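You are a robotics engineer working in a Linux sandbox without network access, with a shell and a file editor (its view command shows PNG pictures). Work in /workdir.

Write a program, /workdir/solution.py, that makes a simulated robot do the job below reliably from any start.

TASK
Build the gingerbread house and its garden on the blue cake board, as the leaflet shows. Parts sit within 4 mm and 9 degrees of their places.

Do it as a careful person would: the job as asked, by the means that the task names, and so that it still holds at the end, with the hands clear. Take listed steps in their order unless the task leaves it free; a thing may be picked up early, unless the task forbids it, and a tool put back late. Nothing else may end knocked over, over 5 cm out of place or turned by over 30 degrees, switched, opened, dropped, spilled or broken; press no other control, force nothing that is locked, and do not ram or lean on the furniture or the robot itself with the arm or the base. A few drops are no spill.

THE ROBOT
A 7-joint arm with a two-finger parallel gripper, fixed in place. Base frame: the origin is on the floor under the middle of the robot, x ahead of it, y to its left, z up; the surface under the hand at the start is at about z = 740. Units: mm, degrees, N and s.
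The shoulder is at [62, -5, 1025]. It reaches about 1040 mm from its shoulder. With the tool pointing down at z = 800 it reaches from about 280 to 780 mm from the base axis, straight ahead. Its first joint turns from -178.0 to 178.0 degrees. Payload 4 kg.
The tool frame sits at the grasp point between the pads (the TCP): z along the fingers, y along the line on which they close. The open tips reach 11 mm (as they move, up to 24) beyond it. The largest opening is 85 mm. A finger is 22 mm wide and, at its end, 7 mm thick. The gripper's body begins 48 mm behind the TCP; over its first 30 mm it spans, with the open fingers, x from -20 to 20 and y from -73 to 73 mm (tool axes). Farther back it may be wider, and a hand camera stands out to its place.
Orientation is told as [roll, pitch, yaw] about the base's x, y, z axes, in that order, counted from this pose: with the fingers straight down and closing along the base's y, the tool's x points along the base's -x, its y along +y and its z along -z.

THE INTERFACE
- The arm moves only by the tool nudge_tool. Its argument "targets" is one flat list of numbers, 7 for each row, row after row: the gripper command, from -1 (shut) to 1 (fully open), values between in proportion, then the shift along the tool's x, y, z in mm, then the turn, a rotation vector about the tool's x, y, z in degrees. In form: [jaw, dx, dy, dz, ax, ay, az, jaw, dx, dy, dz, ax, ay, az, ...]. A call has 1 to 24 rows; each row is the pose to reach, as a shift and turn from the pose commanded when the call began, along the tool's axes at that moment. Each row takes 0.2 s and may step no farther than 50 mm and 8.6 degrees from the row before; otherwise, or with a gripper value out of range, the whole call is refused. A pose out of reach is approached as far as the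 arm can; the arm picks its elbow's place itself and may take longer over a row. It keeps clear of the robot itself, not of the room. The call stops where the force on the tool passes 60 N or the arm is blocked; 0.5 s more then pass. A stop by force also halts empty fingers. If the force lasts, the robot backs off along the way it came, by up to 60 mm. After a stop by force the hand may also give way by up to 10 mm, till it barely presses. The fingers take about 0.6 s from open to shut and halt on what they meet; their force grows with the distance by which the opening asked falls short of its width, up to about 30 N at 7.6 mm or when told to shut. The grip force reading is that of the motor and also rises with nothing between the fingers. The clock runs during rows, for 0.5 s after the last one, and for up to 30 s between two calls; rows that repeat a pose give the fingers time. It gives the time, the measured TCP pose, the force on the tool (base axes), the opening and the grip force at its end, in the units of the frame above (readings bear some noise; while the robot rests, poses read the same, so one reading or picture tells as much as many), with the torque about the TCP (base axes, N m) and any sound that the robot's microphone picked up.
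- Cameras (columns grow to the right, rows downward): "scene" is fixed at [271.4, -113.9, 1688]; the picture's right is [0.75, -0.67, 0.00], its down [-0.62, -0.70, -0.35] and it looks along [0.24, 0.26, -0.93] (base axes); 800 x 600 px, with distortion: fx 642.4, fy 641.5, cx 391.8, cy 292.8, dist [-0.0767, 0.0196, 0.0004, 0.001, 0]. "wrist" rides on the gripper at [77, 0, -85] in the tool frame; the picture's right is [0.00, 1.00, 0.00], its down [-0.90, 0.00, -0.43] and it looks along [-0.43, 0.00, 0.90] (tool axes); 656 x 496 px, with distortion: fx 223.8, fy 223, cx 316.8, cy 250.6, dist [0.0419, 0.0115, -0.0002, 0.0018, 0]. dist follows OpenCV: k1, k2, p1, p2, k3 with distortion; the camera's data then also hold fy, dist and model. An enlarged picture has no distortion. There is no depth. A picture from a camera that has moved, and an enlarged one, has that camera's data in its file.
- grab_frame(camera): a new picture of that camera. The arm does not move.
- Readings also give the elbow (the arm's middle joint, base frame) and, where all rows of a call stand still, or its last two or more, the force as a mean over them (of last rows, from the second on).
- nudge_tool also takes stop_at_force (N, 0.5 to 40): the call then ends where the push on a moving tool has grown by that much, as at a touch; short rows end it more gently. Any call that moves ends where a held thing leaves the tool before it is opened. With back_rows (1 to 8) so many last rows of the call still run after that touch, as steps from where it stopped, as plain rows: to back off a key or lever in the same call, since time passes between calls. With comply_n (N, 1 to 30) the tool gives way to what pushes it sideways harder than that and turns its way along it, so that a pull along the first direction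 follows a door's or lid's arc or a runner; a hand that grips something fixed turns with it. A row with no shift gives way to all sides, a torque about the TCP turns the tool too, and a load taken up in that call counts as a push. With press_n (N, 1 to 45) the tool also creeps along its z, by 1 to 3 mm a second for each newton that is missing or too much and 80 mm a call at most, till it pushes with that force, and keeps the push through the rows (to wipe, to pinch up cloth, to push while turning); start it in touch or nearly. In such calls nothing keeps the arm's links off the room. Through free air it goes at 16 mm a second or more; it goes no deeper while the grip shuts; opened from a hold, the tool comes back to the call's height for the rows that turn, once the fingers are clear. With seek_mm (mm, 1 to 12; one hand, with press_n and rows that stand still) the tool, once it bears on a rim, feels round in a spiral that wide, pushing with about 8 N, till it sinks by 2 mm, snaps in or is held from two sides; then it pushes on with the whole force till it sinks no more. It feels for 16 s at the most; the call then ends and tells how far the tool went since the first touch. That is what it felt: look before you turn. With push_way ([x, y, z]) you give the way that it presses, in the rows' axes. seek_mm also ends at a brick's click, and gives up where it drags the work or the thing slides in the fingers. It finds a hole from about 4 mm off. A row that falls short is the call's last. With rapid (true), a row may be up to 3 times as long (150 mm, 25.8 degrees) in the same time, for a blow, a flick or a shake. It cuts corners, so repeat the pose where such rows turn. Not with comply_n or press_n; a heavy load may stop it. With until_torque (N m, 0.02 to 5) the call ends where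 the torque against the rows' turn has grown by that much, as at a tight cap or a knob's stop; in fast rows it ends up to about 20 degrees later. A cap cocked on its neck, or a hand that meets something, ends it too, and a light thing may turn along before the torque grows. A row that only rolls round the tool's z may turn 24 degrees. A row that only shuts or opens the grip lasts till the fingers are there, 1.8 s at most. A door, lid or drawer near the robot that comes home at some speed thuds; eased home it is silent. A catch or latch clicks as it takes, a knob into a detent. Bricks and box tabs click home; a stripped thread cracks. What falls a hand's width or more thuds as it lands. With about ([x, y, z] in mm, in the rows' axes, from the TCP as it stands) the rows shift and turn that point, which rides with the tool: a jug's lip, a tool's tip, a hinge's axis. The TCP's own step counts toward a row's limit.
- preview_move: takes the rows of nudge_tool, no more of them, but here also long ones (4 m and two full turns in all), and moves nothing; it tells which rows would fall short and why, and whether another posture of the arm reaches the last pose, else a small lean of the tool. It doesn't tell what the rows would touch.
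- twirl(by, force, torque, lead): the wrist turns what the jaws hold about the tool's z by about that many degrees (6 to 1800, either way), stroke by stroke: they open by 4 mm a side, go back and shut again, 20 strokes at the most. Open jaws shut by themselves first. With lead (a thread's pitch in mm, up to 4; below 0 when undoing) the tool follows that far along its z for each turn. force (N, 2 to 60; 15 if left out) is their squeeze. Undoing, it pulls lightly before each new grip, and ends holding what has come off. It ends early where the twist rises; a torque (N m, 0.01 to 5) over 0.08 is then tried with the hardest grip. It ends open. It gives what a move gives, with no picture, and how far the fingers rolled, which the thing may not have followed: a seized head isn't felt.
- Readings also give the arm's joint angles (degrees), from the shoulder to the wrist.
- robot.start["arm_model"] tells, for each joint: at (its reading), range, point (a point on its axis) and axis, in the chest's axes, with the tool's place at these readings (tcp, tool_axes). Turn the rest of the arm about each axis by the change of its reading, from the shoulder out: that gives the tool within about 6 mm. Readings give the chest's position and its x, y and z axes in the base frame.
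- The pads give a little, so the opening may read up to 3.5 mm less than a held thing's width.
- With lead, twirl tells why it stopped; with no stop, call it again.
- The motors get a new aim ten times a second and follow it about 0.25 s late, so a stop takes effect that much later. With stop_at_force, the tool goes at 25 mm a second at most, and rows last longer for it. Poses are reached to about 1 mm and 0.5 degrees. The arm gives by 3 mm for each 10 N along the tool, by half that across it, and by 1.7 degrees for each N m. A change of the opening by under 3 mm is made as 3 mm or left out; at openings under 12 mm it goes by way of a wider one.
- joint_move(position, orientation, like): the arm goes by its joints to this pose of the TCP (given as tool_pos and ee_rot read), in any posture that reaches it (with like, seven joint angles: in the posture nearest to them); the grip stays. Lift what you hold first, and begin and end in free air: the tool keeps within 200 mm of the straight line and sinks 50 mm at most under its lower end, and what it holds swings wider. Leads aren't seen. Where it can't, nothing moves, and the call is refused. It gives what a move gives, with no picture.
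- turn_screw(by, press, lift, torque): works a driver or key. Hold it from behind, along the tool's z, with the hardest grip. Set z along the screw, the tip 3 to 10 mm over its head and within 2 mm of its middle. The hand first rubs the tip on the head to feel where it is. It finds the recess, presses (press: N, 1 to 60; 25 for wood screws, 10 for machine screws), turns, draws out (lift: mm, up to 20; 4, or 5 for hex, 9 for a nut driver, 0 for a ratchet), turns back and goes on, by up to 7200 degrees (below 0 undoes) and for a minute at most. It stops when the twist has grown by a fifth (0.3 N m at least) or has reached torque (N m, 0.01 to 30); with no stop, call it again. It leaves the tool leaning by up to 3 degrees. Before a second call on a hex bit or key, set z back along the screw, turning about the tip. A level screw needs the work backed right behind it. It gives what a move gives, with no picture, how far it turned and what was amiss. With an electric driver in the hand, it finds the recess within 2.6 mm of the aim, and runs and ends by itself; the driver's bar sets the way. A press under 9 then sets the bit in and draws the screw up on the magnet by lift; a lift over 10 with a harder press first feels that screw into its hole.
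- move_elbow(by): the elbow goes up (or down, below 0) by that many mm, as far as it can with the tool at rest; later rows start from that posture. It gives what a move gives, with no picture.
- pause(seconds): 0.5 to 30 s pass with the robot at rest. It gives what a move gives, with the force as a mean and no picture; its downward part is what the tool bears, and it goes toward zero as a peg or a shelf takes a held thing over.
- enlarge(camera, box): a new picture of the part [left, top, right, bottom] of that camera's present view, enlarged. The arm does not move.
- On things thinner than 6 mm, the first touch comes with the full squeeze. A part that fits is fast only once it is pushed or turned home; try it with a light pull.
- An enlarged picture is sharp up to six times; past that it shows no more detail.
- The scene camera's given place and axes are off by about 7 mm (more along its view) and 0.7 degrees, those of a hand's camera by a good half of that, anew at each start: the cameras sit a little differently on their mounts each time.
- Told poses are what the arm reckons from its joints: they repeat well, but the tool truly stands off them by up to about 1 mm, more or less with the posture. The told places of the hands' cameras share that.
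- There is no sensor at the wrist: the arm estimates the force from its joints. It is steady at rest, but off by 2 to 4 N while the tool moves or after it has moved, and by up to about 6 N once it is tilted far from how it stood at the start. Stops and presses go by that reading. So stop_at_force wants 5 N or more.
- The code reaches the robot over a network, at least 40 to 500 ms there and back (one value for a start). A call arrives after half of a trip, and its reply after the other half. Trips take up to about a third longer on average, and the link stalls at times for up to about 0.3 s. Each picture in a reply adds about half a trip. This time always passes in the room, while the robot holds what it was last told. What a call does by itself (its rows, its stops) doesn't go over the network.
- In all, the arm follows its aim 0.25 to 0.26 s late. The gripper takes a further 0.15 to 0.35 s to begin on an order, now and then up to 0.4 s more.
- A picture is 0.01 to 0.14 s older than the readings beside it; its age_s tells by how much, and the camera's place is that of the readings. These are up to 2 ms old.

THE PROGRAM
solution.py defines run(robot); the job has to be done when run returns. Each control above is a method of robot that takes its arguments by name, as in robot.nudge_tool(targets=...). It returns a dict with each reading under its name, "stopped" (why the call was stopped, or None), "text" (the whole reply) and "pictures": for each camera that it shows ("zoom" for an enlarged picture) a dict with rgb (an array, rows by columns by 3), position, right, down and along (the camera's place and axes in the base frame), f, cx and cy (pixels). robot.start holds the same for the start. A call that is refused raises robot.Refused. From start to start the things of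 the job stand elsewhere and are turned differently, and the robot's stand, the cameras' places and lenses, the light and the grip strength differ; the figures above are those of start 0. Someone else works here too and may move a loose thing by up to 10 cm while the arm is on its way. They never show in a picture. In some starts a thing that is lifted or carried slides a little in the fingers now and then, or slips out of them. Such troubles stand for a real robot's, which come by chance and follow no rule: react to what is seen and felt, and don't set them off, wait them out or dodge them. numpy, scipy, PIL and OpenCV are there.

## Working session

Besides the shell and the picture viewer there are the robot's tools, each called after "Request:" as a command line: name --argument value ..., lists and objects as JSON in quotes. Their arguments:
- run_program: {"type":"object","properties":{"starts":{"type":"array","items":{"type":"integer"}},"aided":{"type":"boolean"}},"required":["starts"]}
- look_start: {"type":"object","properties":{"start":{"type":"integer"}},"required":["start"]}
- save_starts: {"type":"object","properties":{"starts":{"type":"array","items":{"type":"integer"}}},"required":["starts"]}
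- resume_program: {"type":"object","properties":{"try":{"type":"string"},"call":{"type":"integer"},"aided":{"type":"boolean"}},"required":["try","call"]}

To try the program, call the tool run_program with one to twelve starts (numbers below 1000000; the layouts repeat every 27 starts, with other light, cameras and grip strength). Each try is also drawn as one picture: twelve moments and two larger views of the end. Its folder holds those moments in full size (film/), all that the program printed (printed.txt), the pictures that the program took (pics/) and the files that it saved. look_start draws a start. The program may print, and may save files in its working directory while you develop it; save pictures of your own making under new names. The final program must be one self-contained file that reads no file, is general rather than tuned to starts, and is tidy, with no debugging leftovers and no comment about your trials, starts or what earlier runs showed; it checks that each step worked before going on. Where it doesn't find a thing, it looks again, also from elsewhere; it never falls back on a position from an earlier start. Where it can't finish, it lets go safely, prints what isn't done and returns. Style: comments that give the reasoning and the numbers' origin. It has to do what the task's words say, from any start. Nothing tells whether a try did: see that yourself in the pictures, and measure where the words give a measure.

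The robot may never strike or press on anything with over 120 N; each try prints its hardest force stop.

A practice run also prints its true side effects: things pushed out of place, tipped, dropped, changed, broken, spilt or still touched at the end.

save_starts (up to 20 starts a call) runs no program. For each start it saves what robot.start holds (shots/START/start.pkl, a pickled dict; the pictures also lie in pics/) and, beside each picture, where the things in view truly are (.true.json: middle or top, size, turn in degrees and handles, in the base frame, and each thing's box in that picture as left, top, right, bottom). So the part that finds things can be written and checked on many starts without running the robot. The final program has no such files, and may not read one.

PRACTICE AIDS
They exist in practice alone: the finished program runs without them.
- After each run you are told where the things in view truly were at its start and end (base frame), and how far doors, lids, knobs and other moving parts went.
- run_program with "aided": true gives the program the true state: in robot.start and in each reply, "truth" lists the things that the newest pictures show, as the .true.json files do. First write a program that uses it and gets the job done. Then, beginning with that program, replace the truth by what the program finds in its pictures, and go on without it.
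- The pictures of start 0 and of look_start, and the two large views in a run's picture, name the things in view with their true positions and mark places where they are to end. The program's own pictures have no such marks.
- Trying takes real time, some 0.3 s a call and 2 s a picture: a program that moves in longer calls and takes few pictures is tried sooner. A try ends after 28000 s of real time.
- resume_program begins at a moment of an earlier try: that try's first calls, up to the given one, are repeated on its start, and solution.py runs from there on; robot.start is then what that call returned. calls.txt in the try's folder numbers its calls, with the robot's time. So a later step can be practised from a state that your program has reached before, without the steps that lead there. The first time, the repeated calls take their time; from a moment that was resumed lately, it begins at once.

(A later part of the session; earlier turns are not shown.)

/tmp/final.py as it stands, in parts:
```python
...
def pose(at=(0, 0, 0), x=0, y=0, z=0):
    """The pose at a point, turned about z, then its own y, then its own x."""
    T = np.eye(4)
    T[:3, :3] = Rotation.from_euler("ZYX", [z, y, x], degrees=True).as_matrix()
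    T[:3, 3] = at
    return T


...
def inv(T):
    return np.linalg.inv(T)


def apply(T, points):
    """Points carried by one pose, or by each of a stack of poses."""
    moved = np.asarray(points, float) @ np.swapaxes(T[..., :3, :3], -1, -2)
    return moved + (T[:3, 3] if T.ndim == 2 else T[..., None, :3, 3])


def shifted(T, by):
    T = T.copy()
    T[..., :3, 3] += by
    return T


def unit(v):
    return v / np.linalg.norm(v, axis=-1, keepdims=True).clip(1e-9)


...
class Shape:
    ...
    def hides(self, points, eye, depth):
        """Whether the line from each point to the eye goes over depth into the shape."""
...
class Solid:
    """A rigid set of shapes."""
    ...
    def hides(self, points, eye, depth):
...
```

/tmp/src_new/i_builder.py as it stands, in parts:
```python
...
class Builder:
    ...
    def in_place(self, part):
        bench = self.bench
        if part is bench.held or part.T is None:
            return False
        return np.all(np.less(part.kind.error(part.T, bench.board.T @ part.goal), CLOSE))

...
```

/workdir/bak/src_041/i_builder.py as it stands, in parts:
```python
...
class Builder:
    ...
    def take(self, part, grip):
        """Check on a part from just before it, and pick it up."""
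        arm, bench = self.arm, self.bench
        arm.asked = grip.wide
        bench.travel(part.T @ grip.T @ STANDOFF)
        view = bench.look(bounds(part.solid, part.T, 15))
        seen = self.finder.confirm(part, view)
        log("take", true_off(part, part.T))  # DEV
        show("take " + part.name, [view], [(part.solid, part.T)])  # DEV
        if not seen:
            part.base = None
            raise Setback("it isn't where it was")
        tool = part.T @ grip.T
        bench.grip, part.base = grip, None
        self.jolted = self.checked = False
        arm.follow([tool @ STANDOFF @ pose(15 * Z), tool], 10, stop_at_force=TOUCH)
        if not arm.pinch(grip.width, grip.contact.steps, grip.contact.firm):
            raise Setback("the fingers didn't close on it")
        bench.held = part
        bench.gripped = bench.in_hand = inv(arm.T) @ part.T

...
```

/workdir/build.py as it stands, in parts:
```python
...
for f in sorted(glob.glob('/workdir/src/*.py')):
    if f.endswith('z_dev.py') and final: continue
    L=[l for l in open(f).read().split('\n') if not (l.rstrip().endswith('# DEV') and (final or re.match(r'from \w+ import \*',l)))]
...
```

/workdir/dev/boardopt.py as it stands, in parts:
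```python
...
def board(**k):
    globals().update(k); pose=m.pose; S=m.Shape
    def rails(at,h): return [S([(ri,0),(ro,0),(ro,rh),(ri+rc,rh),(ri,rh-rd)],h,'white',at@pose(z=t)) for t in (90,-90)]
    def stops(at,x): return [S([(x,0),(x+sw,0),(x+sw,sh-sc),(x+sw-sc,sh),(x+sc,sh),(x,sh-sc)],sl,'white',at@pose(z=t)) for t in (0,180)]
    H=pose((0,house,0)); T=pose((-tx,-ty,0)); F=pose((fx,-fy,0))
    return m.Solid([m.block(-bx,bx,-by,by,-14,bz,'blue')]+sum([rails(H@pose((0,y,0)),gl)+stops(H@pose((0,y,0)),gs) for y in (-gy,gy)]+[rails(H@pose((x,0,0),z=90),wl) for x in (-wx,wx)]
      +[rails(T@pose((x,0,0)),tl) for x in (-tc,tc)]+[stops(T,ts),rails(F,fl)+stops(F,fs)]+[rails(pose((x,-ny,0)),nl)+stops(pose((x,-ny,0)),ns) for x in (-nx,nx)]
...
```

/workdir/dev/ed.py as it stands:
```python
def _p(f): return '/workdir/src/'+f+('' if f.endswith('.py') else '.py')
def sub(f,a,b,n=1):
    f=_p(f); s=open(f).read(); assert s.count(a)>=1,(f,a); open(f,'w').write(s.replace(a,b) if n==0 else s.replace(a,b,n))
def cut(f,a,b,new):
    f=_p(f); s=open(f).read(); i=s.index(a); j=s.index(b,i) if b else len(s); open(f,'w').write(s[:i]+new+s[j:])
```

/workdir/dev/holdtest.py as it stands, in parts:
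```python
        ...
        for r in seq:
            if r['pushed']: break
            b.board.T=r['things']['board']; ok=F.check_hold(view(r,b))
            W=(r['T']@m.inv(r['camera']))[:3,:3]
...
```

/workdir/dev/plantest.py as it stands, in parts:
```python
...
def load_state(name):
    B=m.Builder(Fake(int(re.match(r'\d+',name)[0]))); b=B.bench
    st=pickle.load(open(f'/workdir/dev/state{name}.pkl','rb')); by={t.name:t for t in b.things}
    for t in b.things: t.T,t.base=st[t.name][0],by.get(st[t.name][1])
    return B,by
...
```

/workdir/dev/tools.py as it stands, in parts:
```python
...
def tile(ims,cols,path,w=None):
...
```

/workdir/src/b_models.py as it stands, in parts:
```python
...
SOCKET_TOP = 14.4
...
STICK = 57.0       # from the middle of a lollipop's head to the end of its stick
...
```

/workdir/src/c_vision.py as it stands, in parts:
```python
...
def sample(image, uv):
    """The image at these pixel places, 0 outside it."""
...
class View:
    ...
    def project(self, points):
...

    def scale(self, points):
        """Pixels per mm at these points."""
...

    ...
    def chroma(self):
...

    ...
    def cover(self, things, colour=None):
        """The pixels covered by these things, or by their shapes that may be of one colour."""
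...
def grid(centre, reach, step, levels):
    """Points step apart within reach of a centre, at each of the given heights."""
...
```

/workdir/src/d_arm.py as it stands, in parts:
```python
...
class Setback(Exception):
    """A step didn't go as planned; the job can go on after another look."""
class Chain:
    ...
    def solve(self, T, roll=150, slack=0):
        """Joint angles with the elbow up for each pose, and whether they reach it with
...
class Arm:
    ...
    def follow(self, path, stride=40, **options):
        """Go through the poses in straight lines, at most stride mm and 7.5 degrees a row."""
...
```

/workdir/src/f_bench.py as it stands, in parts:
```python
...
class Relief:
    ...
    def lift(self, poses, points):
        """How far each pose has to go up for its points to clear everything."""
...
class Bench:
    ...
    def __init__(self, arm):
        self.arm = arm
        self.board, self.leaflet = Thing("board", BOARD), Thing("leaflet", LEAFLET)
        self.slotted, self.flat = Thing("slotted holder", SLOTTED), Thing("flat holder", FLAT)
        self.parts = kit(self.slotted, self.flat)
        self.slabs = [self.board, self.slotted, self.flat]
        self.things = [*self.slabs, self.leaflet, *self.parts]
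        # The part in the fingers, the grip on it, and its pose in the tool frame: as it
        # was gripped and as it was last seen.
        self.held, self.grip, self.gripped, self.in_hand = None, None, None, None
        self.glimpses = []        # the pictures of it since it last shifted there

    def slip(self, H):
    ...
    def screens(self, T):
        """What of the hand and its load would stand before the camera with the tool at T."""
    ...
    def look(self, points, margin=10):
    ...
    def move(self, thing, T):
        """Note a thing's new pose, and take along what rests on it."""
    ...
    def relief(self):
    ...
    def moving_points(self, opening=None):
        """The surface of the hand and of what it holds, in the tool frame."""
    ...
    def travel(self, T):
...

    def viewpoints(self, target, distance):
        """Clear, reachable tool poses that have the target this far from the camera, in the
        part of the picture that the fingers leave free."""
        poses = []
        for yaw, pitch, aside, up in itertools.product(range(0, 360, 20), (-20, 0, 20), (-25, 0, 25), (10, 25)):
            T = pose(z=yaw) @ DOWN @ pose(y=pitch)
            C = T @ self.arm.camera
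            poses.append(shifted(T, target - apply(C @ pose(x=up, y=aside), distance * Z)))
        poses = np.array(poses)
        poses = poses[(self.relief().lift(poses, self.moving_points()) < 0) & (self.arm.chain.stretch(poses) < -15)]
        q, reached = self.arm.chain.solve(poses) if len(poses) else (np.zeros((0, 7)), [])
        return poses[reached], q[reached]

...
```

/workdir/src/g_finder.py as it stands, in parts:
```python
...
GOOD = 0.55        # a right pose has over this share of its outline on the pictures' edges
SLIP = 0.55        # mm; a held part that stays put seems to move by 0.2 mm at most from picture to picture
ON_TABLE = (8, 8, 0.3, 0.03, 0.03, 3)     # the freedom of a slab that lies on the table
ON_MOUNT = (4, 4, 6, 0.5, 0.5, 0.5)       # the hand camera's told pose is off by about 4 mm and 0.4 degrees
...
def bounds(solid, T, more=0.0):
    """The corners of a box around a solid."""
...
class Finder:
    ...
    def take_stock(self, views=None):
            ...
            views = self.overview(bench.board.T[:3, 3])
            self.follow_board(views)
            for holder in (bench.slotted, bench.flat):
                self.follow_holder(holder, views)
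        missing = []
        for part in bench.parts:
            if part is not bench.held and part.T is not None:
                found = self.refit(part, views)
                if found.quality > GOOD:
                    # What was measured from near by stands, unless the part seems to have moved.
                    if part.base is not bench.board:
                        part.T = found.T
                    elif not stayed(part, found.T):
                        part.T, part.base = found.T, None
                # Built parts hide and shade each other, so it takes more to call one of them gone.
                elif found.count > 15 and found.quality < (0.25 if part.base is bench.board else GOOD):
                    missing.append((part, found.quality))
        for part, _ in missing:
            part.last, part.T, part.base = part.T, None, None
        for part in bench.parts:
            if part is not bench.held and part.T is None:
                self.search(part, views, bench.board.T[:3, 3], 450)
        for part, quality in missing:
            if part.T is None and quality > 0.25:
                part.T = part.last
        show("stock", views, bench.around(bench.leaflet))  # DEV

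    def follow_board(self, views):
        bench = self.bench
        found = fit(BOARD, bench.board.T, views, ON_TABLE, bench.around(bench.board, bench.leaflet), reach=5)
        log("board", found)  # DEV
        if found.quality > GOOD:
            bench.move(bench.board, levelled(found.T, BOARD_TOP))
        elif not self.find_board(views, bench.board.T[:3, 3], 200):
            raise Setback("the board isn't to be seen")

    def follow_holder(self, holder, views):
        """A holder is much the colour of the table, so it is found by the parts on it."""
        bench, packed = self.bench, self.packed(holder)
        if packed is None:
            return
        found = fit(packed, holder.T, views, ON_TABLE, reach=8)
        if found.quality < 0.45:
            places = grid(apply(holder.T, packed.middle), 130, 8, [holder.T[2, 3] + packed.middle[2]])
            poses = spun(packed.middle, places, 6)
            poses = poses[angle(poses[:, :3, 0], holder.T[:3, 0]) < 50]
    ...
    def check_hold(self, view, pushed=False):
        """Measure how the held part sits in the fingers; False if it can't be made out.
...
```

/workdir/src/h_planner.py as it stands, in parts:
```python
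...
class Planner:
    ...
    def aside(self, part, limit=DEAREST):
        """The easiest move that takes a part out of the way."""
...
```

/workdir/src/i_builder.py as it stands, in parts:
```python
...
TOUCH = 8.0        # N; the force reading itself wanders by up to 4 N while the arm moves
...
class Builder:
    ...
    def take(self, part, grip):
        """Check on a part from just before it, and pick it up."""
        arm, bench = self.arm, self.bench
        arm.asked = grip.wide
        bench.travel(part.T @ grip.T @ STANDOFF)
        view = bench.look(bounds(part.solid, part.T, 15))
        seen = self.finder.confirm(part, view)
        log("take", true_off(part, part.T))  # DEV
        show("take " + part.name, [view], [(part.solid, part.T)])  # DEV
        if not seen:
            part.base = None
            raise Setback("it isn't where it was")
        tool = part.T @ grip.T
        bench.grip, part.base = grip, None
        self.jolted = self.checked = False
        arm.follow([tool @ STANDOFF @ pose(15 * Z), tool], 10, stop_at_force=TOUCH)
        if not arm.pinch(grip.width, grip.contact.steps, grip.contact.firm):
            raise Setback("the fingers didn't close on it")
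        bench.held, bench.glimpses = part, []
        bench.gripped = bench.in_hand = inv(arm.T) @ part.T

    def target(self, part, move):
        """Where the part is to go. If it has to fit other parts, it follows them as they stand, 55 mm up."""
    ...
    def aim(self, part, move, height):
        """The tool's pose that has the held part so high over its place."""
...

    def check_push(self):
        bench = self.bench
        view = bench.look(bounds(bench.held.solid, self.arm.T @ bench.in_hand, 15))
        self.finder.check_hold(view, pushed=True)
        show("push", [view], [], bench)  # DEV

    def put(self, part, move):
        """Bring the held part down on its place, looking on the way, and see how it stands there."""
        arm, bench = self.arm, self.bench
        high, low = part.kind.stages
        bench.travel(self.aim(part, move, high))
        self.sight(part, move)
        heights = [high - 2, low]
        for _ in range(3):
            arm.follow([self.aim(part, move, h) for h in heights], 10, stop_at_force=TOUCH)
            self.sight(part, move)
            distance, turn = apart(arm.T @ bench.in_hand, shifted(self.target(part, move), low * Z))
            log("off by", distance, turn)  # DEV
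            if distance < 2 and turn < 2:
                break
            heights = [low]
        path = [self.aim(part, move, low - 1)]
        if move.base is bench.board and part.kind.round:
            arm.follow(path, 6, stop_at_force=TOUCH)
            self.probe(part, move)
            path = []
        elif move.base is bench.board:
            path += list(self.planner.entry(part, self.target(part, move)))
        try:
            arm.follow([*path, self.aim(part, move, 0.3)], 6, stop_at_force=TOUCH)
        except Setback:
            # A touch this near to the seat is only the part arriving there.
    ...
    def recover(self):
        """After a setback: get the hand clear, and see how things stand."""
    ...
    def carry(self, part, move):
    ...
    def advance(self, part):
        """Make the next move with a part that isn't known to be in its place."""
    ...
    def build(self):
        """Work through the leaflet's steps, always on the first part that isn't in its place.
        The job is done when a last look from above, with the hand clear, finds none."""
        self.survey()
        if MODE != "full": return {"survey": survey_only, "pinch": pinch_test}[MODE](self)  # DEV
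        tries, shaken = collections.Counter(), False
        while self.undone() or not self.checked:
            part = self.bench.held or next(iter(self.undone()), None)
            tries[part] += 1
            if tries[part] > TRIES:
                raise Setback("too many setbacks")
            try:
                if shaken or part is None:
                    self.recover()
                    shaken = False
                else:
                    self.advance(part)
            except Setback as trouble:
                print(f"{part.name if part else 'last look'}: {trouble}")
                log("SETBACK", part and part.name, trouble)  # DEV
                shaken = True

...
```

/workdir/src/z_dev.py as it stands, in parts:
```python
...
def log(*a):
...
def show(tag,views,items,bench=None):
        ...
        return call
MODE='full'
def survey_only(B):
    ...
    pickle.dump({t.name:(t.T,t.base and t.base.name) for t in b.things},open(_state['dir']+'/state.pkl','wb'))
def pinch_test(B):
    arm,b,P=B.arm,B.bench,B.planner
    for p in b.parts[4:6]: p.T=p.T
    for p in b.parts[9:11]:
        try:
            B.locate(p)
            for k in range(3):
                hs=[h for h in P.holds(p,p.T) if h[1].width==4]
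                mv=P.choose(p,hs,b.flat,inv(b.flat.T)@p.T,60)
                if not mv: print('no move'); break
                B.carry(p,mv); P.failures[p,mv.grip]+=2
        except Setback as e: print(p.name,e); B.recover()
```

```bash
cd /workdir && cp bak/src_041/{f_bench,g_finder,i_builder}.py src/ && cat > /tmp/e.py <<'EOF'
import sys; sys.path.insert(0,'/workdir/dev')
from ed import *
sub('f_bench.py','''        self.held, self.grip, self.gripped, self.in_hand = None, None, None, None
''','''        self.held, self.grip, self.gripped, self.in_hand = None, None, None, None
        self.trued = False        # a held lollipop's lean has been measured, and it hasn't shifted since
''')
sub('f_bench.py','''    def viewpoints(self, target, distance):''','''    def backdrop(self, T):
        """A pose of the tool near T and turned like it, from which the held lollipop's
        stick is seen before the bare board, with 18 mm of blue all around its end."""
        end = apply(T @ self.in_hand, -STICK * Z)
        back = unit((T @ self.arm.camera)[:3, 3] - end)
        spots = apply(self.board.T, grid(0 * Z, 96, 8, [1]))
        patches = (spots[:, None] + grid(0 * Z, 18.5, 6, [0])).reshape(-1, 3)
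        hidden = [s.hides(apply(inv(P), patches), apply(inv(P), end + 5000 * back), 0) for s, P in self.around()]
        hidden = np.any(hidden, 0).reshape(len(spots), -1).mean(1)
        shifts = np.concatenate([spots + back * height / back[2] - end for height in (65, 95, 125)])
        poses = shifted(np.repeat(T[None], len(shifts), 0), shifts)
        cost = 20 * np.tile(hidden, 3) + np.linalg.norm(shifts, axis=1) / 100
        poses = poses[np.argsort(cost)[:150]]
        fine = (self.relief().lift(poses, self.moving_points()) < 0) & self.arm.chain.solve(poses, roll=170)[1]
        return next(iter(poses[fine]), T)

    def viewpoints(self, target, distance):''')
sub('g_finder.py','''ON_TABLE = (8''','''SLIP = 0.55        # mm; a held part that stays put seems to move by 0.2 mm at most from picture to picture
ON_TABLE = (8''')
sub('g_finder.py','''        if found.quality > GOOD:
            bench.in_hand = inv(tool) @ found.T
        return found.quality > GOOD
''','''        if found.quality > GOOD:
            T = tool @ bench.in_hand
            bench.trued &= np.linalg.norm(np.cross((found.T - T)[:3, 3], unit(T[:3, 3] - view.eye))) < SLIP
            bench.in_hand = inv(tool) @ (T if bench.trued else found.T)
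        return found.quality > GOOD

    def true_stick(self, view):
        """Measure the lean of a held lollipop, which may have turned by some degrees as the pads
        closed. Its stick is as grey as the sockets and rails, but stands out from the blue board."""
        bench = self.bench
        bench.trued = False
        self.check_hold(view)
        tool = view.T @ inv(self.arm.camera)
        head = (tool @ bench.in_hand)[:3, 3]
        turns = np.mgrid[-12:12.1:0.4, -12:12.1:0.4, :1].reshape(3, -1).T
        leans = (tool @ bench.gripped)[:3, :3] @ Rotation.from_rotvec(turns, degrees=True).as_matrix()
        axes = -leans[:, None, :, 2]
        sight = unit(head + STICK * axes - view.eye)
        side = unit(np.cross(axes, sight))
        # For each lean, points on the outline: along both sides of the lower half, and round the end.
        along = np.r_[np.arange(30, STICK, 3), np.full(7, STICK), np.arange(30, STICK, 3)][:, None]
        around = np.radians(np.r_[np.full(9, -90), np.linspace(-60, 60, 7), np.full(9, 90)])[:, None]
        normals = np.sin(around) * side + np.cos(around) * np.cross(axes, side)
        outline, out = head + along * axes + 2 * normals, unit(np.cross(sight, np.cross(normals, sight)))
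        inner, outer = (view.project(outline + gap * out) for gap in (-0.6, 0.6))
        # log(red / blue) is about -0.33 for the board and 0 for the stick.
        grey = view.chroma().sum(2).clip(-0.4, -0.05)
        before = view.cover([view.screens[0], (Solid(bench.held.solid.shapes[:2]), tool @ bench.in_hand)])
        free = 1 - cv2.dilate(before, np.ones((5, 5), np.uint8)).astype(np.float32)
        contrast = (sample(grey, inner) - sample(grey, outer)) * sample(free, inner) * sample(free, outer)
        best = np.argmax(contrast.sum(1) - 0.005 * np.sum(turns ** 2, 1))
        log("stick", turns[best], contrast[best].sum(), contrast[best, 9:16].mean())  # DEV
        T = pose(head)
        T[:3, :3] = leans[best]
        bench.gripped = bench.in_hand = inv(tool) @ T
        bench.trued = True
''')
sub('i_builder.py','''        bench.held = part
''','''        bench.held, bench.trued = part, False
''')
sub('i_builder.py','''        arm, bench = self.arm, self.bench
        arm.follow([self.aim(part, move, SOCKET_TOP - 5)], 6, stop_at_force=TOUCH)
        self.check_push()
        if (arm.T @ bench.in_hand - self.target(part, move))[2, 3] > SOCKET_TOP - 2:
''','''        arm, bench = self.arm, self.bench
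        if not bench.trued:
            raise Setback("it has shifted in the fingers")
        arm.follow([self.aim(part, move, SOCKET_TOP - 5)], 6, stop_at_force=TOUCH)
        self.check_push()
        if not bench.trued:
''')
sub('i_builder.py','''    def check_push(self):
        bench = self.bench
        view = bench.look(bounds(bench.held.solid, self.arm.T @ bench.in_hand, 15))
        self.finder.check_hold(view, pushed=True)
        show("push", [view], [], bench)  # DEV
''','''    def look_at_load(self):
        bench = self.bench
        return bench.look(bounds(bench.held.solid, self.arm.T @ bench.in_hand, 15))

    def check_push(self):
        view = self.look_at_load()
        self.finder.check_hold(view, pushed=True)
        show("push", [view], [], self.bench)  # DEV
''')
sub('i_builder.py','''        high, low = part.kind.stages
        bench.travel(self.aim(part, move, high))
''','''        high, low = part.kind.stages
        planting = move.base is bench.board and part.kind.round
        if planting:
            bench.travel(bench.backdrop(self.aim(part, move, high)))
            self.finder.true_stick(self.look_at_load())
        bench.travel(self.aim(part, move, high))
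''')
sub('i_builder.py','''        if move.base is bench.board and part.kind.round:
            arm.follow(path''','''        if planting:
            arm.follow(path''')
EOF
python /tmp/e.py && python build.py && cat > dev/holdtest.py.new <<'EOF'
EOF
rm dev/holdtest.py.new
python - <<'EOF'
import re
s=open('/workdir/dev/holdtest.py').read()
s=s.replace("ok=F.check_hold(view(r,b))","ok=F.check_hold(view(r,b)) if b.trued else (F.true_stick(view(r,b)) or True); ok=ok and b.trued")
s=s.replace("            if r['pushed']: break\n","            if r['pushed']: break\n")
open('/workdir/dev/holdtest.py','w').write(s)
EOF
rm -f /tmp/log.txt; python dev/holdtest.py '*' /tmp/h.jpg > /tmp/h.txt; paste -d' ' /tmp/h.txt <(grep stick /tmp/log.txt | cut -d' ' -f3-)
```

```text
62 r 10 w22.0  | old [0.  1.3] new [-0.3  1.4] | old [0.  1.3] new [-0.3  1.4] 0.5s [ 0.8 -0.4  0. ] 5.72 0.14
62 y 12 w22.6  | old [0.  0.8] new [-0.1  1.1] | old [-2.2  0.7] new [-0.1  1.1] | old [0.3 0.6] new [-0.1  1.1] 0.6s [-0.8  0.   0. ] 1.39 0.00
78 r 11 w20.2  | old [-1.1 -0.7] new [-1.2 -0.8] | old [-1.2 -0.6] new [-1.2 -0.8] 0.5s [ 0.4 -1.2  0. ] 6.17 0.26
78 y 12 w22.0  | old [ 0.5 -1.8] new [-9.5 -5.1] | old [-4.9 -0.9] new [-9.6 -5.1] | old [ 0.3 -1.7] new [-9.6 -5.1] 0.7s [-4.8 -9.6  0. ] 2.61 0.10
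98 r 11 w22.6  | old [-0.5  0.9] new [0.4 0.7] | old [-2.4  0.9] new [0.4 0.7] 0.4s [ 1.2 -0.4  0. ] 2.47 0.00
98 y 13 w22.0  | old [2.6 0.9] new [10.1 -0.3] | old [ 3.3 -3.8] new [10.1 -0.3] | old [0.3 1.7] new [10.1 -0.3] 0.7s [ 4.  -8.8  0. ] 2.63 0.16
98 y 14 w22.6  | old [-0.5 -0.5] new [ 4.4 -0.9] | old [-0.3 -0.5] new [ 4.4 -0.9] 0.5s [ 1.2 -4.8  0. ] 2.75 0.09
92 r 10 w22.0  | old [0.6 1.3] new [-1.1  0.4] | old [-0.2  0.8] new [-1.1  0.4] 0.5s [ 1.2 -0.4  0. ] 5.11 0.07
92 y 11 w22.0  | old [-0.6  0.9] new [-2.   0.1] | old [-1.9  0. ] new [-2.   0.1] 0.5s [0.8 1.2 0. ] 5.74 0.19
102 r 12 w22.6  | old [-1.4 -0.7] new [-1.1 -1.6] | old [-1.5 -0.6] new [-1.1 -1.6] 0.4s [0.8 0.8 0. ] 4.40 0.10
102 y 13 w22.6  | old [-0.3 -0.4] new [2.6 1. ] | old [-1.2 -1. ] new [2.6 1. ] 0.5s [-3.6 -1.6  0. ] 4.03 0.06
106 r 10 w22.0  | old [ 0.6 -0.2] new [ 0.7 -0.3] | old [ 0.7 -0.1] new [ 0.7 -0.3] 0.5s [ 0.4 -0.8  0. ] 5.73 0.11
106 y 11 w22.0  | old [-0.2 -0.8] new [ 0.  -0.3] | old [-0.1 -0.7] new [ 0.  -0.3] 0.5s [ 0.4 -0.4  0. ] 5.48 0.22
107 r 10 w22.0  | old [1.5 0.3] new [1.4 0.5] | old [ 0.6 -0.4] new [1.4 0.5] 0.5s [ 0.4 -1.2  0. ] 5.80 0.19
107 y 11 w22.0  | old [ 2.3 -0.4] new [ 1.9 -0.6] | old [ 2.  -0.5] new [ 1.9 -0.7] 0.5s [ 0.  -1.6  0. ] 4.73 0.08
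81 r 13 w20.2  | old [-0.1 -0.3] new [-0.1 -0.3] | old [-0.  -0.4] new [-0.1 -0.3] 0.5s [ 0.  -0.4  0. ] 4.81 0.24
81 y 14 w22.0  | old [1.8 3.1] new [0.2 2.3] | old [1.  2.8] new [0.2 2.3] 0.4s [2.  0.8 0. ] 4.56 0.07
99 r 10 w22.0  | old [-0.5  1.2] new [-0.7  1. ] | old [-0.4  1.2] new [-0.7  1. ] 0.5s [ 1.2 -0.8  0. ] 6.12 0.13
99 y 11 w22.2  | old [-0.1  0.7] new [-0.3 -0. ] | old [0.1 0.6] new [-0.3 -0. ] 0.4s [0.8 0.  0. ] 0.28 0.00
108 r 11 w20.2  | old [-0.6 -1.2] new [-0.6 -1.1] | old [-0.6 -1.1] new [-0.6 -1.1] 0.4s [ 0.  -0.4  0. ] 2.73 0.20
108 r 12 w22.6  | old [-0.8  0.3] new [-9.2  5.8] | old [ 1.1 -0.3] new [-9.2  5.8] | old [ 0.1 -0.6] new [-9.2  5.9] 0.6s [ 0.4 -9.2  0. ] 2.25 0.08
108 y 13 w22.0  | old [-1.6 -0.4] new [-1.2 -0.4] | old [-1.3 -0.3] new [-1.2 -0.4] 0.5s [0. 0. 0.] 6.43 0.24
109 r 10 w22.0  | old [-0.4 -0.4] new [-0.2 -0.7] | old [-0.4 -0.3] new [-0.2 -0.7] 0.5s [ 0.4 -0.4  0. ] 5.78 0.17
109 y 11 w20.9  | old [ 0.3 -0.2] new [ 9.8 -3. ] | old [0.  0.1] new [ 9.8 -3. ] 0.4s [ 9.6 -3.6  0. ] 0.58 0.08
112 r 10 w22.2  | old [-0.5 -0.8] new [-2.4  2.8] | old [-0.8 -1.1] new [-2.4  2.8] 0.4s [-3.2  2.   0. ] 0.34 0.00
112 y 12 w22.0  | old [-0.7 -1.7] new [-9.5 -4.3] | old [-0.7 -1.7] new [-9.5 -4.3] 0.4s [-6.  -7.6  0. ] 2.89 0.15
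116 r 11 w22.0  | old [0.5 1.7] new [0.4 1.9] | old [0.5 1.5] new [0.4 1.9] 0.5s [ 1.2 -0.8  0. ] 5.39 0.16
116 y 13 w22.6  | old [-0.3 -0.3] new [  0.3 -10.6] | old [-0.2 -0.4] new [  0.3 -10.6] 0.4s [  0.8 -10.8   0. ] 2.72 0.13
113 r 10 w22.6  | old [0.6 0.7] new [ 0.5 -1.3] | old [0.5 0.7] new [ 0.5 -1.3] 0.5s [-0.4  0.8  0. ] 3.73 0.03
113 y 11 w20.9  | old [0.6 0.2] new [-1.4  7.3] | old [0.2 0.4] new [-1.4  7.3] 0.4s [-7.6  1.6  0. ] 0.47 0.07
140 r 10 w22.6  | old [-0.5  1. ] new [-0.4  2.3] | old [-0.5  1.1] new [-0.4  2.3] 0.4s [ 1.6 -2.   0. ] 3.34 -0.00
140 y 11 w21.7  | old [-0.7 -0.1] new [-1.4 12.1] | old [-0.6 -0.1] new [-1.4 12.1] 0.4s [-12.    4.4   0. ] 0.99 0.07
152 r 11 w22.6  | old [ 1.2 -0.9] new [ 0.9 -0.8] | old [ 1. -1.] new [ 0.9 -0.8] 0.4s [ 0.  -0.4  0. ] 1.80 0.00
152 y 13 w22.6  | old [-0.3 -1.1] new [  1.  -10.3] | old [-0.4 -1.1] new [  0.5 -10.3] UNSEEN 0.4s [ 0.  -9.6  0. ] 2.31 0.11
33 r 10 w22.0  | old [-0.9  0.2] new [-0.8  0.6] | old [-0.9  0.2] new [-0.8  0.6] 0.5s [ 1.2 -0.4  0. ] 6.27 0.26
33 y 11 w22.0  | old [0.1 0.8] new [0.1 0.8] | old [0.1 0.9] new [0.1 0.8] 0.5s [0.8 0.  0. ] 4.73 0.12
43 r 10 w22.0  | old [-1.1  1.1] new [-1.2  1.4] | old [-1.1  1.1] new [-1.2  1.4] 0.5s [ 2.  -0.4  0. ] 6.51 0.23
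43 y 11 w22.0  | old [0.7 1.6] new [0.5 1.5] | old [0.8 1.7] new [0.5 1.5] 0.5s [1.2 0.4 0. ] 5.55 0.19
200 r 10 w22.0  | old [0.1 1.1] new [-0.1  0.9] | old [-0.1  1. ] new [-0.1  0.9] 0.5s [ 1.2 -1.2  0. ] 5.94 0.11
200 y 11 w22.0  | old [-0.6  0.5] new [-0.7  0.7] | old [-0.5  0.6] new [-0.7  0.7] 0.5s [ 0.8 -0.8  0. ] 5.93 0.12
201 r 10 w22.0  | old [1.4 0.6] new [1.  0.5] | old [1.4 0.6] new [1.  0.5] 0.5s [ 0.4 -0.4  0. ] 4.97 0.06
201 y 11 w22.0  | old [ 0.7 -0.6] new [ 0.8 -0.3] | old [ 0.8 -0.6] new [ 0.8 -0.3] 0.5s [-0.4  0.4  0. ] 6.26 0.25
202 r 10 w21.7  | old [-0.7 -1.5] new [9.8 1. ] | old [-0.5 -1.4] new [9.8 0.9] 0.4s [10.   2.8  0. ] 1.13 0.07
202 r 12 w22.6  | old [-0.1  1.4] new [ 3.9 -1.2] | old [-0.2  1.4] new [ 3.9 -1.2] 0.4s [ 2.8 -3.6  0. ] 2.32 0.08
202 y 13 w22.0  | old [0.8 1.9] new [0.8 1.8] | old [0.9 1.9] new [0.8 1.8] 0.5s [ 0.8 -1.2  0. ] 4.59 0.05
203 r 10 w22.0  | old [0.8 0.2] new [0.5 0.2] | old [ 0.4 -0.1] new [0.5 0.2] 0.5s [0. 0. 0.] 5.38 0.16
203 y 12 w22.0  | old [-0.3 -0.3] new [ -0.4 -10.2] | old [-0.2 -0.5] new [ -0.5 -10.2] 0.4s [ 4.8 -9.2  0. ] 2.48 0.13
204 r 10 w22.0  | old [-0.7 -0.7] new [-0.7 -0.9] | old [-0.7 -0.6] new [-0.7 -0.8] 0.5s [ 0.8 -0.4  0. ] 6.31 0.20
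204 y 13 w22.0  | old [-1.  -1.3] new [-5.6 -8.8] | old [-0.7 -0.1] new [-5.6 -8.8] 0.4s [ 4.8 -8.8  0. ] 2.45 0.07
205 r 11 w22.0  | old [ 0.6 -0.3] new [ 0.2 -0.5] | old [-0.5 -0.7] new [ 0.2 -0.5] 0.5s [-0.4  0.   0. ] 5.44 0.07
205 r 13 w22.6  | old [-2.9 -4. ] new [-3.1 -4. ] | old [ 0.8 -0.9] new [-3.1 -4. ] | old [ 1.1 -0.5] new [-3.1 -4. ] 0.6s [4.  1.6 0. ] 3.97 0.32
205 r 14 w22.6  | old [-0.3 -0.5] new [-0.2 -1.1] | old [-0.3 -0.6] new [-0.2 -1.1] 0.4s [ 0.  -0.8  0. ] 2.21 0.00
205 y 15 w22.0  | old [ 1.2 -0.7] new [ 0.4 -0.9] | old [ 1.2 -0.7] new [ 0.4 -0.9] 0.5s [ 0.  -0.8  0. ] 6.08 0.13
```

```bash
cd /workdir && cat > /tmp/e.py <<'EOF'
import sys; sys.path.insert(0,'/workdir/dev')
from ed import *
cut('g_finder.py','''        before = view.cover([view.screens[0]''','''        T = pose(head)''','''        # The outlines of the fingers and the head must not pass for the stick's.
        before = view.cover([view.screens[0], (Solid(bench.held.solid.shapes[:2]), tool @ bench.in_hand)])
        free = np.float32(cv2.distanceTransform(1 - before, cv2.DIST_L2, 3) > 0.5 * view.scale(head))
        contrast = (sample(grey, inner) - sample(grey, outer)) * sample(free, inner) * sample(free, outer)
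        # A lean of 10 degrees has to be borne out by three more points than none.
        best = np.argmax(contrast.sum(1) - 0.008 * np.sum(turns ** 2, 1))
        log("stick", turns[best], contrast[best].sum(), contrast[best, 9:16].mean())  # DEV
''')
sub('g_finder.py','''        bench.trued = True
''','''        bench.trued = True
        show("stick", [view], [], bench)  # DEV
''')
sub('i_builder.py','''"pinch": pinch_test}''','''"lolli": lolli_test}''')
cut('z_dev.py','def pinch_test(B):',None,'''def lolli_test(B):
    b,P=B.bench,B.planner
    for k in range(3):
        for p in b.parts[9:11]:
            for n in range(8):
                try:
                    if k and not n: B.carry(p,P.aside(p))
                    B.advance(b.held or p)
                    if b.in_place(p): break
                except Setback as e:
                    print(p.name,e); log('SETBACK',p.name,e)
                    try: B.recover()
                    except Setback as e: print('recover',e)
''')
sub('z_dev.py',"MODE='full'","MODE='lolli'")
EOF
python /tmp/e.py && python build.py && sed -n '/def true_stick/,/def search/p' src/g_finder.py; rm -f /tmp/log.txt; python dev/holdtest.py '04*' /tmp/h.jpg > /tmp/h.txt; grep stick /tmp/log.txt | cut -d' ' -f3- | awk '{printf "%s | ", $0}'
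```

```text
    def true_stick(self, view):
        """Measure the lean of a held lollipop, which may have turned by some degrees as the pads
        closed. Its stick is as grey as the sockets and rails, but stands out from the blue board."""
        bench = self.bench
        bench.trued = False
        self.check_hold(view)
        tool = view.T @ inv(self.arm.camera)
        head = (tool @ bench.in_hand)[:3, 3]
        turns = np.mgrid[-12:12.1:0.4, -12:12.1:0.4, :1].reshape(3, -1).T
        leans = (tool @ bench.gripped)[:3, :3] @ Rotation.from_rotvec(turns, degrees=True).as_matrix()
        axes = -leans[:, None, :, 2]
        sight = unit(head + STICK * axes - view.eye)
        side = unit(np.cross(axes, sight))
        # For each lean, points on the outline: along both sides of the lower half, and round the end.
        along = np.r_[np.arange(30, STICK, 3), np.full(7, STICK), np.arange(30, STICK, 3)][:, None]
        around = np.radians(np.r_[np.full(9, -90), np.linspace(-60, 60, 7), np.full(9, 90)])[:, None]
        normals = np.sin(around) * side + np.cos(around) * np.cross(axes, side)
        outline, out = head + along * axes + 2 * normals, unit(np.cross(sight, np.cross(normals, sight)))
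        inner, outer = (view.project(outline + gap * out) for gap in (-0.6, 0.6))
        # log(red / blue) is about -0.33 for the board and 0 for the stick.
        grey = view.chroma().sum(2).clip(-0.4, -0.05)
        # The outlines of the fingers and the head must not pass for the stick's.
        before = view.cover([view.screens[0], (Solid(bench.held.solid.shapes[:2]), tool @ bench.in_hand)])
        free = np.float32(cv2.distanceTransform(1 - before, cv2.DIST_L2, 3) > 0.5 * view.scale(head))
        contrast = (sample(grey, inner) - sample(grey, outer)) * sample(free, inner) * sample(free, outer)
        # A lean of 10 degrees has to be borne out by three more points than none.
        best = np.argmax(contrast.sum(1) - 0.008 * np.sum(turns ** 2, 1))
        log("stick", turns[best], contrast[best].sum(), contrast[best, 9:16].mean())  # DEV
        T = pose(head)
        T[:3, :3] = leans[best]
        bench.gripped = bench.in_hand = inv(tool) @ T
        bench.trued = True
        show("stick", [view], [], bench)  # DEV

    def search(self, part, views, centre, reach):
[-0.4 -0.4  0. ] 2.77 0.20 | [ 0.4 -9.2  0. ] 2.25 0.08 | [0. 0. 0.] 6.43 0.24 | [ 0.4 -0.4  0. ] 5.78 0.17 | [0. 0. 0.] 0.00 0.00 | [-2.4  0.8  0. ] 0.35 0.00 | [-6.  -7.6  0. ] 2.89 0.15 | [ 1.2 -0.8  0. ] 5.39 0.16 | [ 0.  -2.4  0. ] 1.93 -0.00 | [-0.4  0.8  0. ] 3.73 0.03 | [0. 0. 0.] 0.00 0.00 | [0. 0. 0.] 3.29 0.03 | [0. 0. 0.] 0.00 0.00 | [-0.4 -0.4  0. ] 1.86 0.00 | [ 0.  -9.6  0. ] 2.31 0.11 | [ 1.2 -0.4  0. ] 6.27 0.26 | [0.8 0.  0. ] 4.73 0.12 | [ 2.  -0.4  0. ] 6.51 0.23 | [1.2 0.4 0. ] 5.55 0.19 | [ 1.2 -1.2  0. ] 5.94 0.11 | [ 0.8 -0.8  0. ] 5.93 0.12 | [ 0.4 -0.4  0. ] 4.97 0.06 | [-0.4  0.4  0. ] 6.26 0.25 | [8.8 3.2 0. ] 0.98 0.07 | [0.8 1.2 0. ] 2.25 0.00 | [ 0.8 -1.2  0. ] 4.59 0.05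 | [0. 0. 0.] 5.38 0.16 | [ 4.8 -9.2  0. ] 2.48 0.13 | [ 0.8 -0.4  0. ] 6.31 0.20 | [ 4.8 -8.4  0. ] 2.40 0.07 | [-0.4  0.   0. ] 5.44 0.07 | [4.  1.6 0. ] 3.97 0.32 | [ 0.  -0.8  0. ] 2.30 0.00 | [ 0.  -0.8  0. ] 6.08 0.13 | 
```

Request:
run_program --starts '[202,205,152]' --aided true

```text
start 202: the program ran to its end; ended at 784 s after 289 calls; force stops 0; side effects: none; picture: runs/043_start202/film.png
truly, at the start (base frame, mm): blue cake board middle [475.0, 269.0, 754.0], turned 7.0 degrees; gingerbread window gable middle [583.0, 500.0, 803.0], turned -89.0 degrees; gingerbread door gable middle [628.0, 501.0, 803.0], turned -89.0 degrees; gingerbread side piece middle [358.0, 497.0, 781.0], turned -89.0 degrees; gingerbread side piece middle [403.0, 497.0, 781.0], turned -89.0 degrees; gingerbread roof piece middle [478.0, 32.0, 762.0], turned 0.0 degrees; gingerbread roof piece middle [570.0, 32.0, 762.0], turned 0.0 degrees; gingerbread chimney middle [648.0, 32.0, 768.0], turned -90.0 degrees; forked tree half middle [493.0, 499.0, 783.0], turned -89.0 degrees; pointed tree half middle [538.0, 500.0, 793.0], turned -89.0 degrees; gingerbread figure middle [448.0, 498.0, 783.0], turned -89.0 degrees; red lollipop middle [687.0, 106.0, 748.0], turned 37.0 degrees; yellow lollipop middle [650.0, 77.0, 784.0], turned -90.0 degrees; gingerbread fence middle [373.0, 32.0, 766.0], turned -90.0 degrees; gingerbread fence middle [415.0, 32.0, 766.0], turned -90.0 degrees; slotted holder middle [493.0, 499.0, 749.0], turned -89.0 degrees
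truly, at the end (base frame, mm): blue cake board middle [475.0, 269.0, 754.0], turned 7.0 degrees; gingerbread window gable middle [583.0, 500.0, 803.0], turned -89.0 degrees; gingerbread door gable middle [628.0, 501.0, 803.0], turned -89.0 degrees; gingerbread side piece middle [358.0, 497.0, 781.0], turned -89.0 degrees; gingerbread side piece middle [403.0, 497.0, 781.0], turned -89.0 degrees; gingerbread roof piece middle [478.0, 32.0, 762.0], turned 0.0 degrees; gingerbread roof piece middle [583.0, 31.0, 762.0], turned -180.0 degrees; gingerbread chimney middle [648.0, 32.0, 768.0], turned -90.0 degrees; forked tree half middle [493.0, 499.0, 783.0], turned -89.0 degrees; pointed tree half middle [538.0, 500.0, 793.0], turned -89.0 degrees; gingerbread figure middle [448.0, 498.0, 783.0], turned -89.0 degrees; red lollipop middle [459.0, 206.0, 788.0], turned 177.0 degrees; yellow lollipop middle [505.0, 214.0, 788.0], turned -68.0 degrees; gingerbread fence middle [373.0, 32.0, 766.0], turned -90.0 degrees; gingerbread fence middle [415.0, 32.0, 766.0], turned -90.0 degrees; flat holder middle [513.0, 32.0, 752.0], turned -90.0 degrees
red lollipop no grip can move the red lollipop
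yellow lollipop no grip can move the yellow lollipop
red lollipop no grip can move the red lollipop
yellow lollipop no grip can move the yellow lollipop
All parts are in their places.

start 205: the program ran to its end; ended at 225 s after 108 calls; force stops 0; side effects: none; picture: runs/043_start205/film.png
truly, at the start (base frame, mm): blue cake board middle [537.0, 121.0, 754.0], turned -88.0 degrees; gingerbread window gable middle [603.0, 338.0, 803.0], turned -90.0 degrees; gingerbread door gable middle [648.0, 338.0, 803.0], turned -90.0 degrees; gingerbread side piece middle [378.0, 338.0, 781.0], turned -90.0 degrees; gingerbread side piece middle [423.0, 338.0, 781.0], turned -90.0 degrees; gingerbread roof piece middle [496.0, -112.0, 762.0], turned 1.0 degrees; gingerbread roof piece middle [588.0, -110.0, 762.0], turned 1.0 degrees; gingerbread chimney middle [666.0, -109.0, 768.0], turned -89.0 degrees; forked tree half middle [513.0, 338.0, 783.0], turned -90.0 degrees; pointed tree half middle [558.0, 338.0, 793.0], turned -90.0 degrees; gingerbread figure middle [468.0, 338.0, 783.0], turned -90.0 degrees; red lollipop middle [666.0, -157.0, 784.0], turned -89.0 degrees; yellow lollipop middle [667.0, -64.0, 784.0], turned -89.0 degrees; gingerbread fence middle [391.0, -114.0, 766.0], turned -89.0 degrees; gingerbread fence middle [433.0, -113.0, 766.0], turned -89.0 degrees; slotted holder middle [513.0, 338.0, 749.0], turned -90.0 degrees
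truly, at the end (base frame, mm): blue cake board middle [537.0, 121.0, 754.0], turned -88.0 degrees; gingerbread window gable middle [603.0, 338.0, 803.0], turned -90.0 degrees; gingerbread door gable middle [648.0, 338.0, 803.0], turned -90.0 degrees; gingerbread side piece middle [378.0, 338.0, 781.0], turned -90.0 degrees; gingerbread side piece middle [423.0, 338.0, 781.0], turned -90.0 degrees; gingerbread roof piece middle [496.0, -112.0, 762.0], turned 1.0 degrees; gingerbread roof piece middle [588.0, -110.0, 762.0], turned 1.0 degrees; gingerbread chimney middle [666.0, -109.0, 768.0], turned -89.0 degrees; forked tree half middle [513.0, 338.0, 783.0], turned -90.0 degrees; pointed tree half middle [558.0, 338.0, 793.0], turned -90.0 degrees; gingerbread figure middle [468.0, 338.0, 783.0], turned -90.0 degrees; red lollipop middle [478.0, 141.0, 788.0], turned -58.0 degrees; yellow lollipop middle [480.0, 95.0, 788.0], turned -43.0 degrees; gingerbread fence middle [433.0, -113.0, 766.0], turned -89.0 degrees; flat holder middle [531.0, -111.0, 752.0], turned -89.0 degrees; slotted holder middle [513.0, 338.0, 749.0], turned -90.0 degrees
red lollipop no grip can move the red lollipop
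yellow lollipop no grip can move the yellow lollipop
red lollipop no grip can move the red lollipop
yellow lollipop no grip can move the yellow lollipop
All parts are in their places.

start 152: the program ran to its end; ended at 1915 s after 532 calls; force stops 0; side effects: none; picture: runs/043_start152/film.png
truly, at the start (base frame, mm): blue cake board middle [238.0, 464.0, 754.0], turned 38.0 degrees; gingerbread window gable middle [160.0, 700.0, 803.0], turned -47.0 degrees; gingerbread door gable middle [193.0, 730.0, 803.0], turned -47.0 degrees; gingerbread side piece middle [-4.0, 546.0, 781.0], turned -47.0 degrees; gingerbread side piece middle [29.0, 577.0, 781.0], turned -47.0 degrees; gingerbread roof piece middle [386.0, 290.0, 762.0], turned 45.0 degrees; gingerbread roof piece middle [451.0, 355.0, 762.0], turned 45.0 degrees; gingerbread chimney middle [551.0, 424.0, 758.0], turned -45.0 degrees; forked tree half middle [94.0, 638.0, 783.0], turned -47.0 degrees; pointed tree half middle [127.0, 669.0, 793.0], turned -47.0 degrees; gingerbread figure middle [61.0, 608.0, 783.0], turned -47.0 degrees; red lollipop middle [508.0, 463.0, 752.0], turned 143.0 degrees; yellow lollipop middle [486.0, 411.0, 760.0], turned 119.0 degrees; gingerbread fence middle [312.0, 216.0, 766.0], turned -45.0 degrees; gingerbread fence middle [342.0, 245.0, 766.0], turned -45.0 degrees; flat holder middle [411.0, 315.0, 752.0], turned -45.0 degrees
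truly, at the end (base frame, mm): blue cake board middle [238.0, 464.0, 754.0], turned 38.0 degrees; gingerbread window gable middle [160.0, 700.0, 803.0], turned -47.0 degrees; gingerbread door gable middle [193.0, 730.0, 803.0], turned -47.0 degrees; gingerbread side piece middle [-4.0, 546.0, 781.0], turned -47.0 degrees; gingerbread side piece middle [29.0, 577.0, 781.0], turned -47.0 degrees; gingerbread roof piece middle [386.0, 290.0, 762.0], turned 45.0 degrees; gingerbread roof piece middle [451.0, 355.0, 762.0], turned 45.0 degrees; gingerbread chimney middle [551.0, 424.0, 758.0], turned -45.0 degrees; forked tree half middle [94.0, 638.0, 783.0], turned -47.0 degrees; pointed tree half middle [127.0, 669.0, 793.0], turned -47.0 degrees; gingerbread figure middle [61.0, 608.0, 783.0], turned -47.0 degrees; red lollipop middle [508.0, 463.0, 752.0], turned 143.0 degrees; yellow lollipop middle [486.0, 411.0, 760.0], turned 119.0 degrees; gingerbread fence middle [312.0, 216.0, 766.0], turned -45.0 degrees; gingerbread fence middle [342.0, 245.0, 766.0], turned -45.0 degrees; slotted holder middle [94.0, 638.0, 749.0], turned -47.0 degrees
red lollipop no grip can move the red lollipop
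red lollipop no grip can move the red lollipop
red lollipop no grip can move the red lollipop
red lollipop no grip can move the red lollipop
red lollipop no grip can move the red lollipop
red lollipop no grip can move the red lollipop
red lollipop no grip can move the red lollipop
red lollipop no grip can move the red lollipop
yellow lollipop no grip can move the yellow lollipop
yellow lollipop no grip can move the yellow lollipop
yellow lollipop no grip can move the yellow lollipop
yellow lollipop no grip can move the yellow lollipop
yellow lollipop no grip can move the yellow lollipop
yellow lollipop no grip can move the yellow lollipop
yellow lollipop no grip can move the yellow lollipop
yellow lollipop no grip can move the yellow lollipop
red lollipop no grip can move the red lollipop
red lollipop no grip can move the red lollipop
red lollipop no grip can move the red lollipop
red lollipop no grip can move the red lollipop
red lollipop no grip can move the red lollipop
red lollipop no grip can move the red lollipop
red lollipop no grip can move the red lollipop
red lollipop no grip can move the red lollipop
yellow lollipop no grip can move the yellow lollipop
yellow lollipop no grip can move the yellow lollipop
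yellow lollipop no grip can move the yellow lollipop
yellow lollipop no grip can move the yellow lollipop
yellow lollipop no grip can move the yellow lollipop
yellow lollipop no grip can move the yellow lollipop
yellow lollipop no grip can move the yellow lollipop
yellow lollipop no grip can move the yellow lollipop
red lollipop no grip can move the red lollipop
red lollipop no grip can move the red lollipop
red lollipop no grip can move the red lollipop
red lollipop no grip can move the red lollipop
red lollipop no grip can move the red lollipop
red lollipop no grip can move the red lollipop
red lollipop no grip can move the red lollipop
red lollipop no grip can move the red lollipop
yellow lollipop no grip can move the yellow lollipop
yellow lollipop no grip can move the yellow lollipop
yellow lollipop no grip can move the yellow lollipop
yellow lollipop no grip can move the yellow lollipop
yellow lollipop no grip can move the yellow lollipop
yellow lollipop no grip can move the yellow lollipop
yellow lollipop no grip can move the yellow lollipop
yellow lollipop no grip can move the yellow lollipop
All parts are in their places.
```

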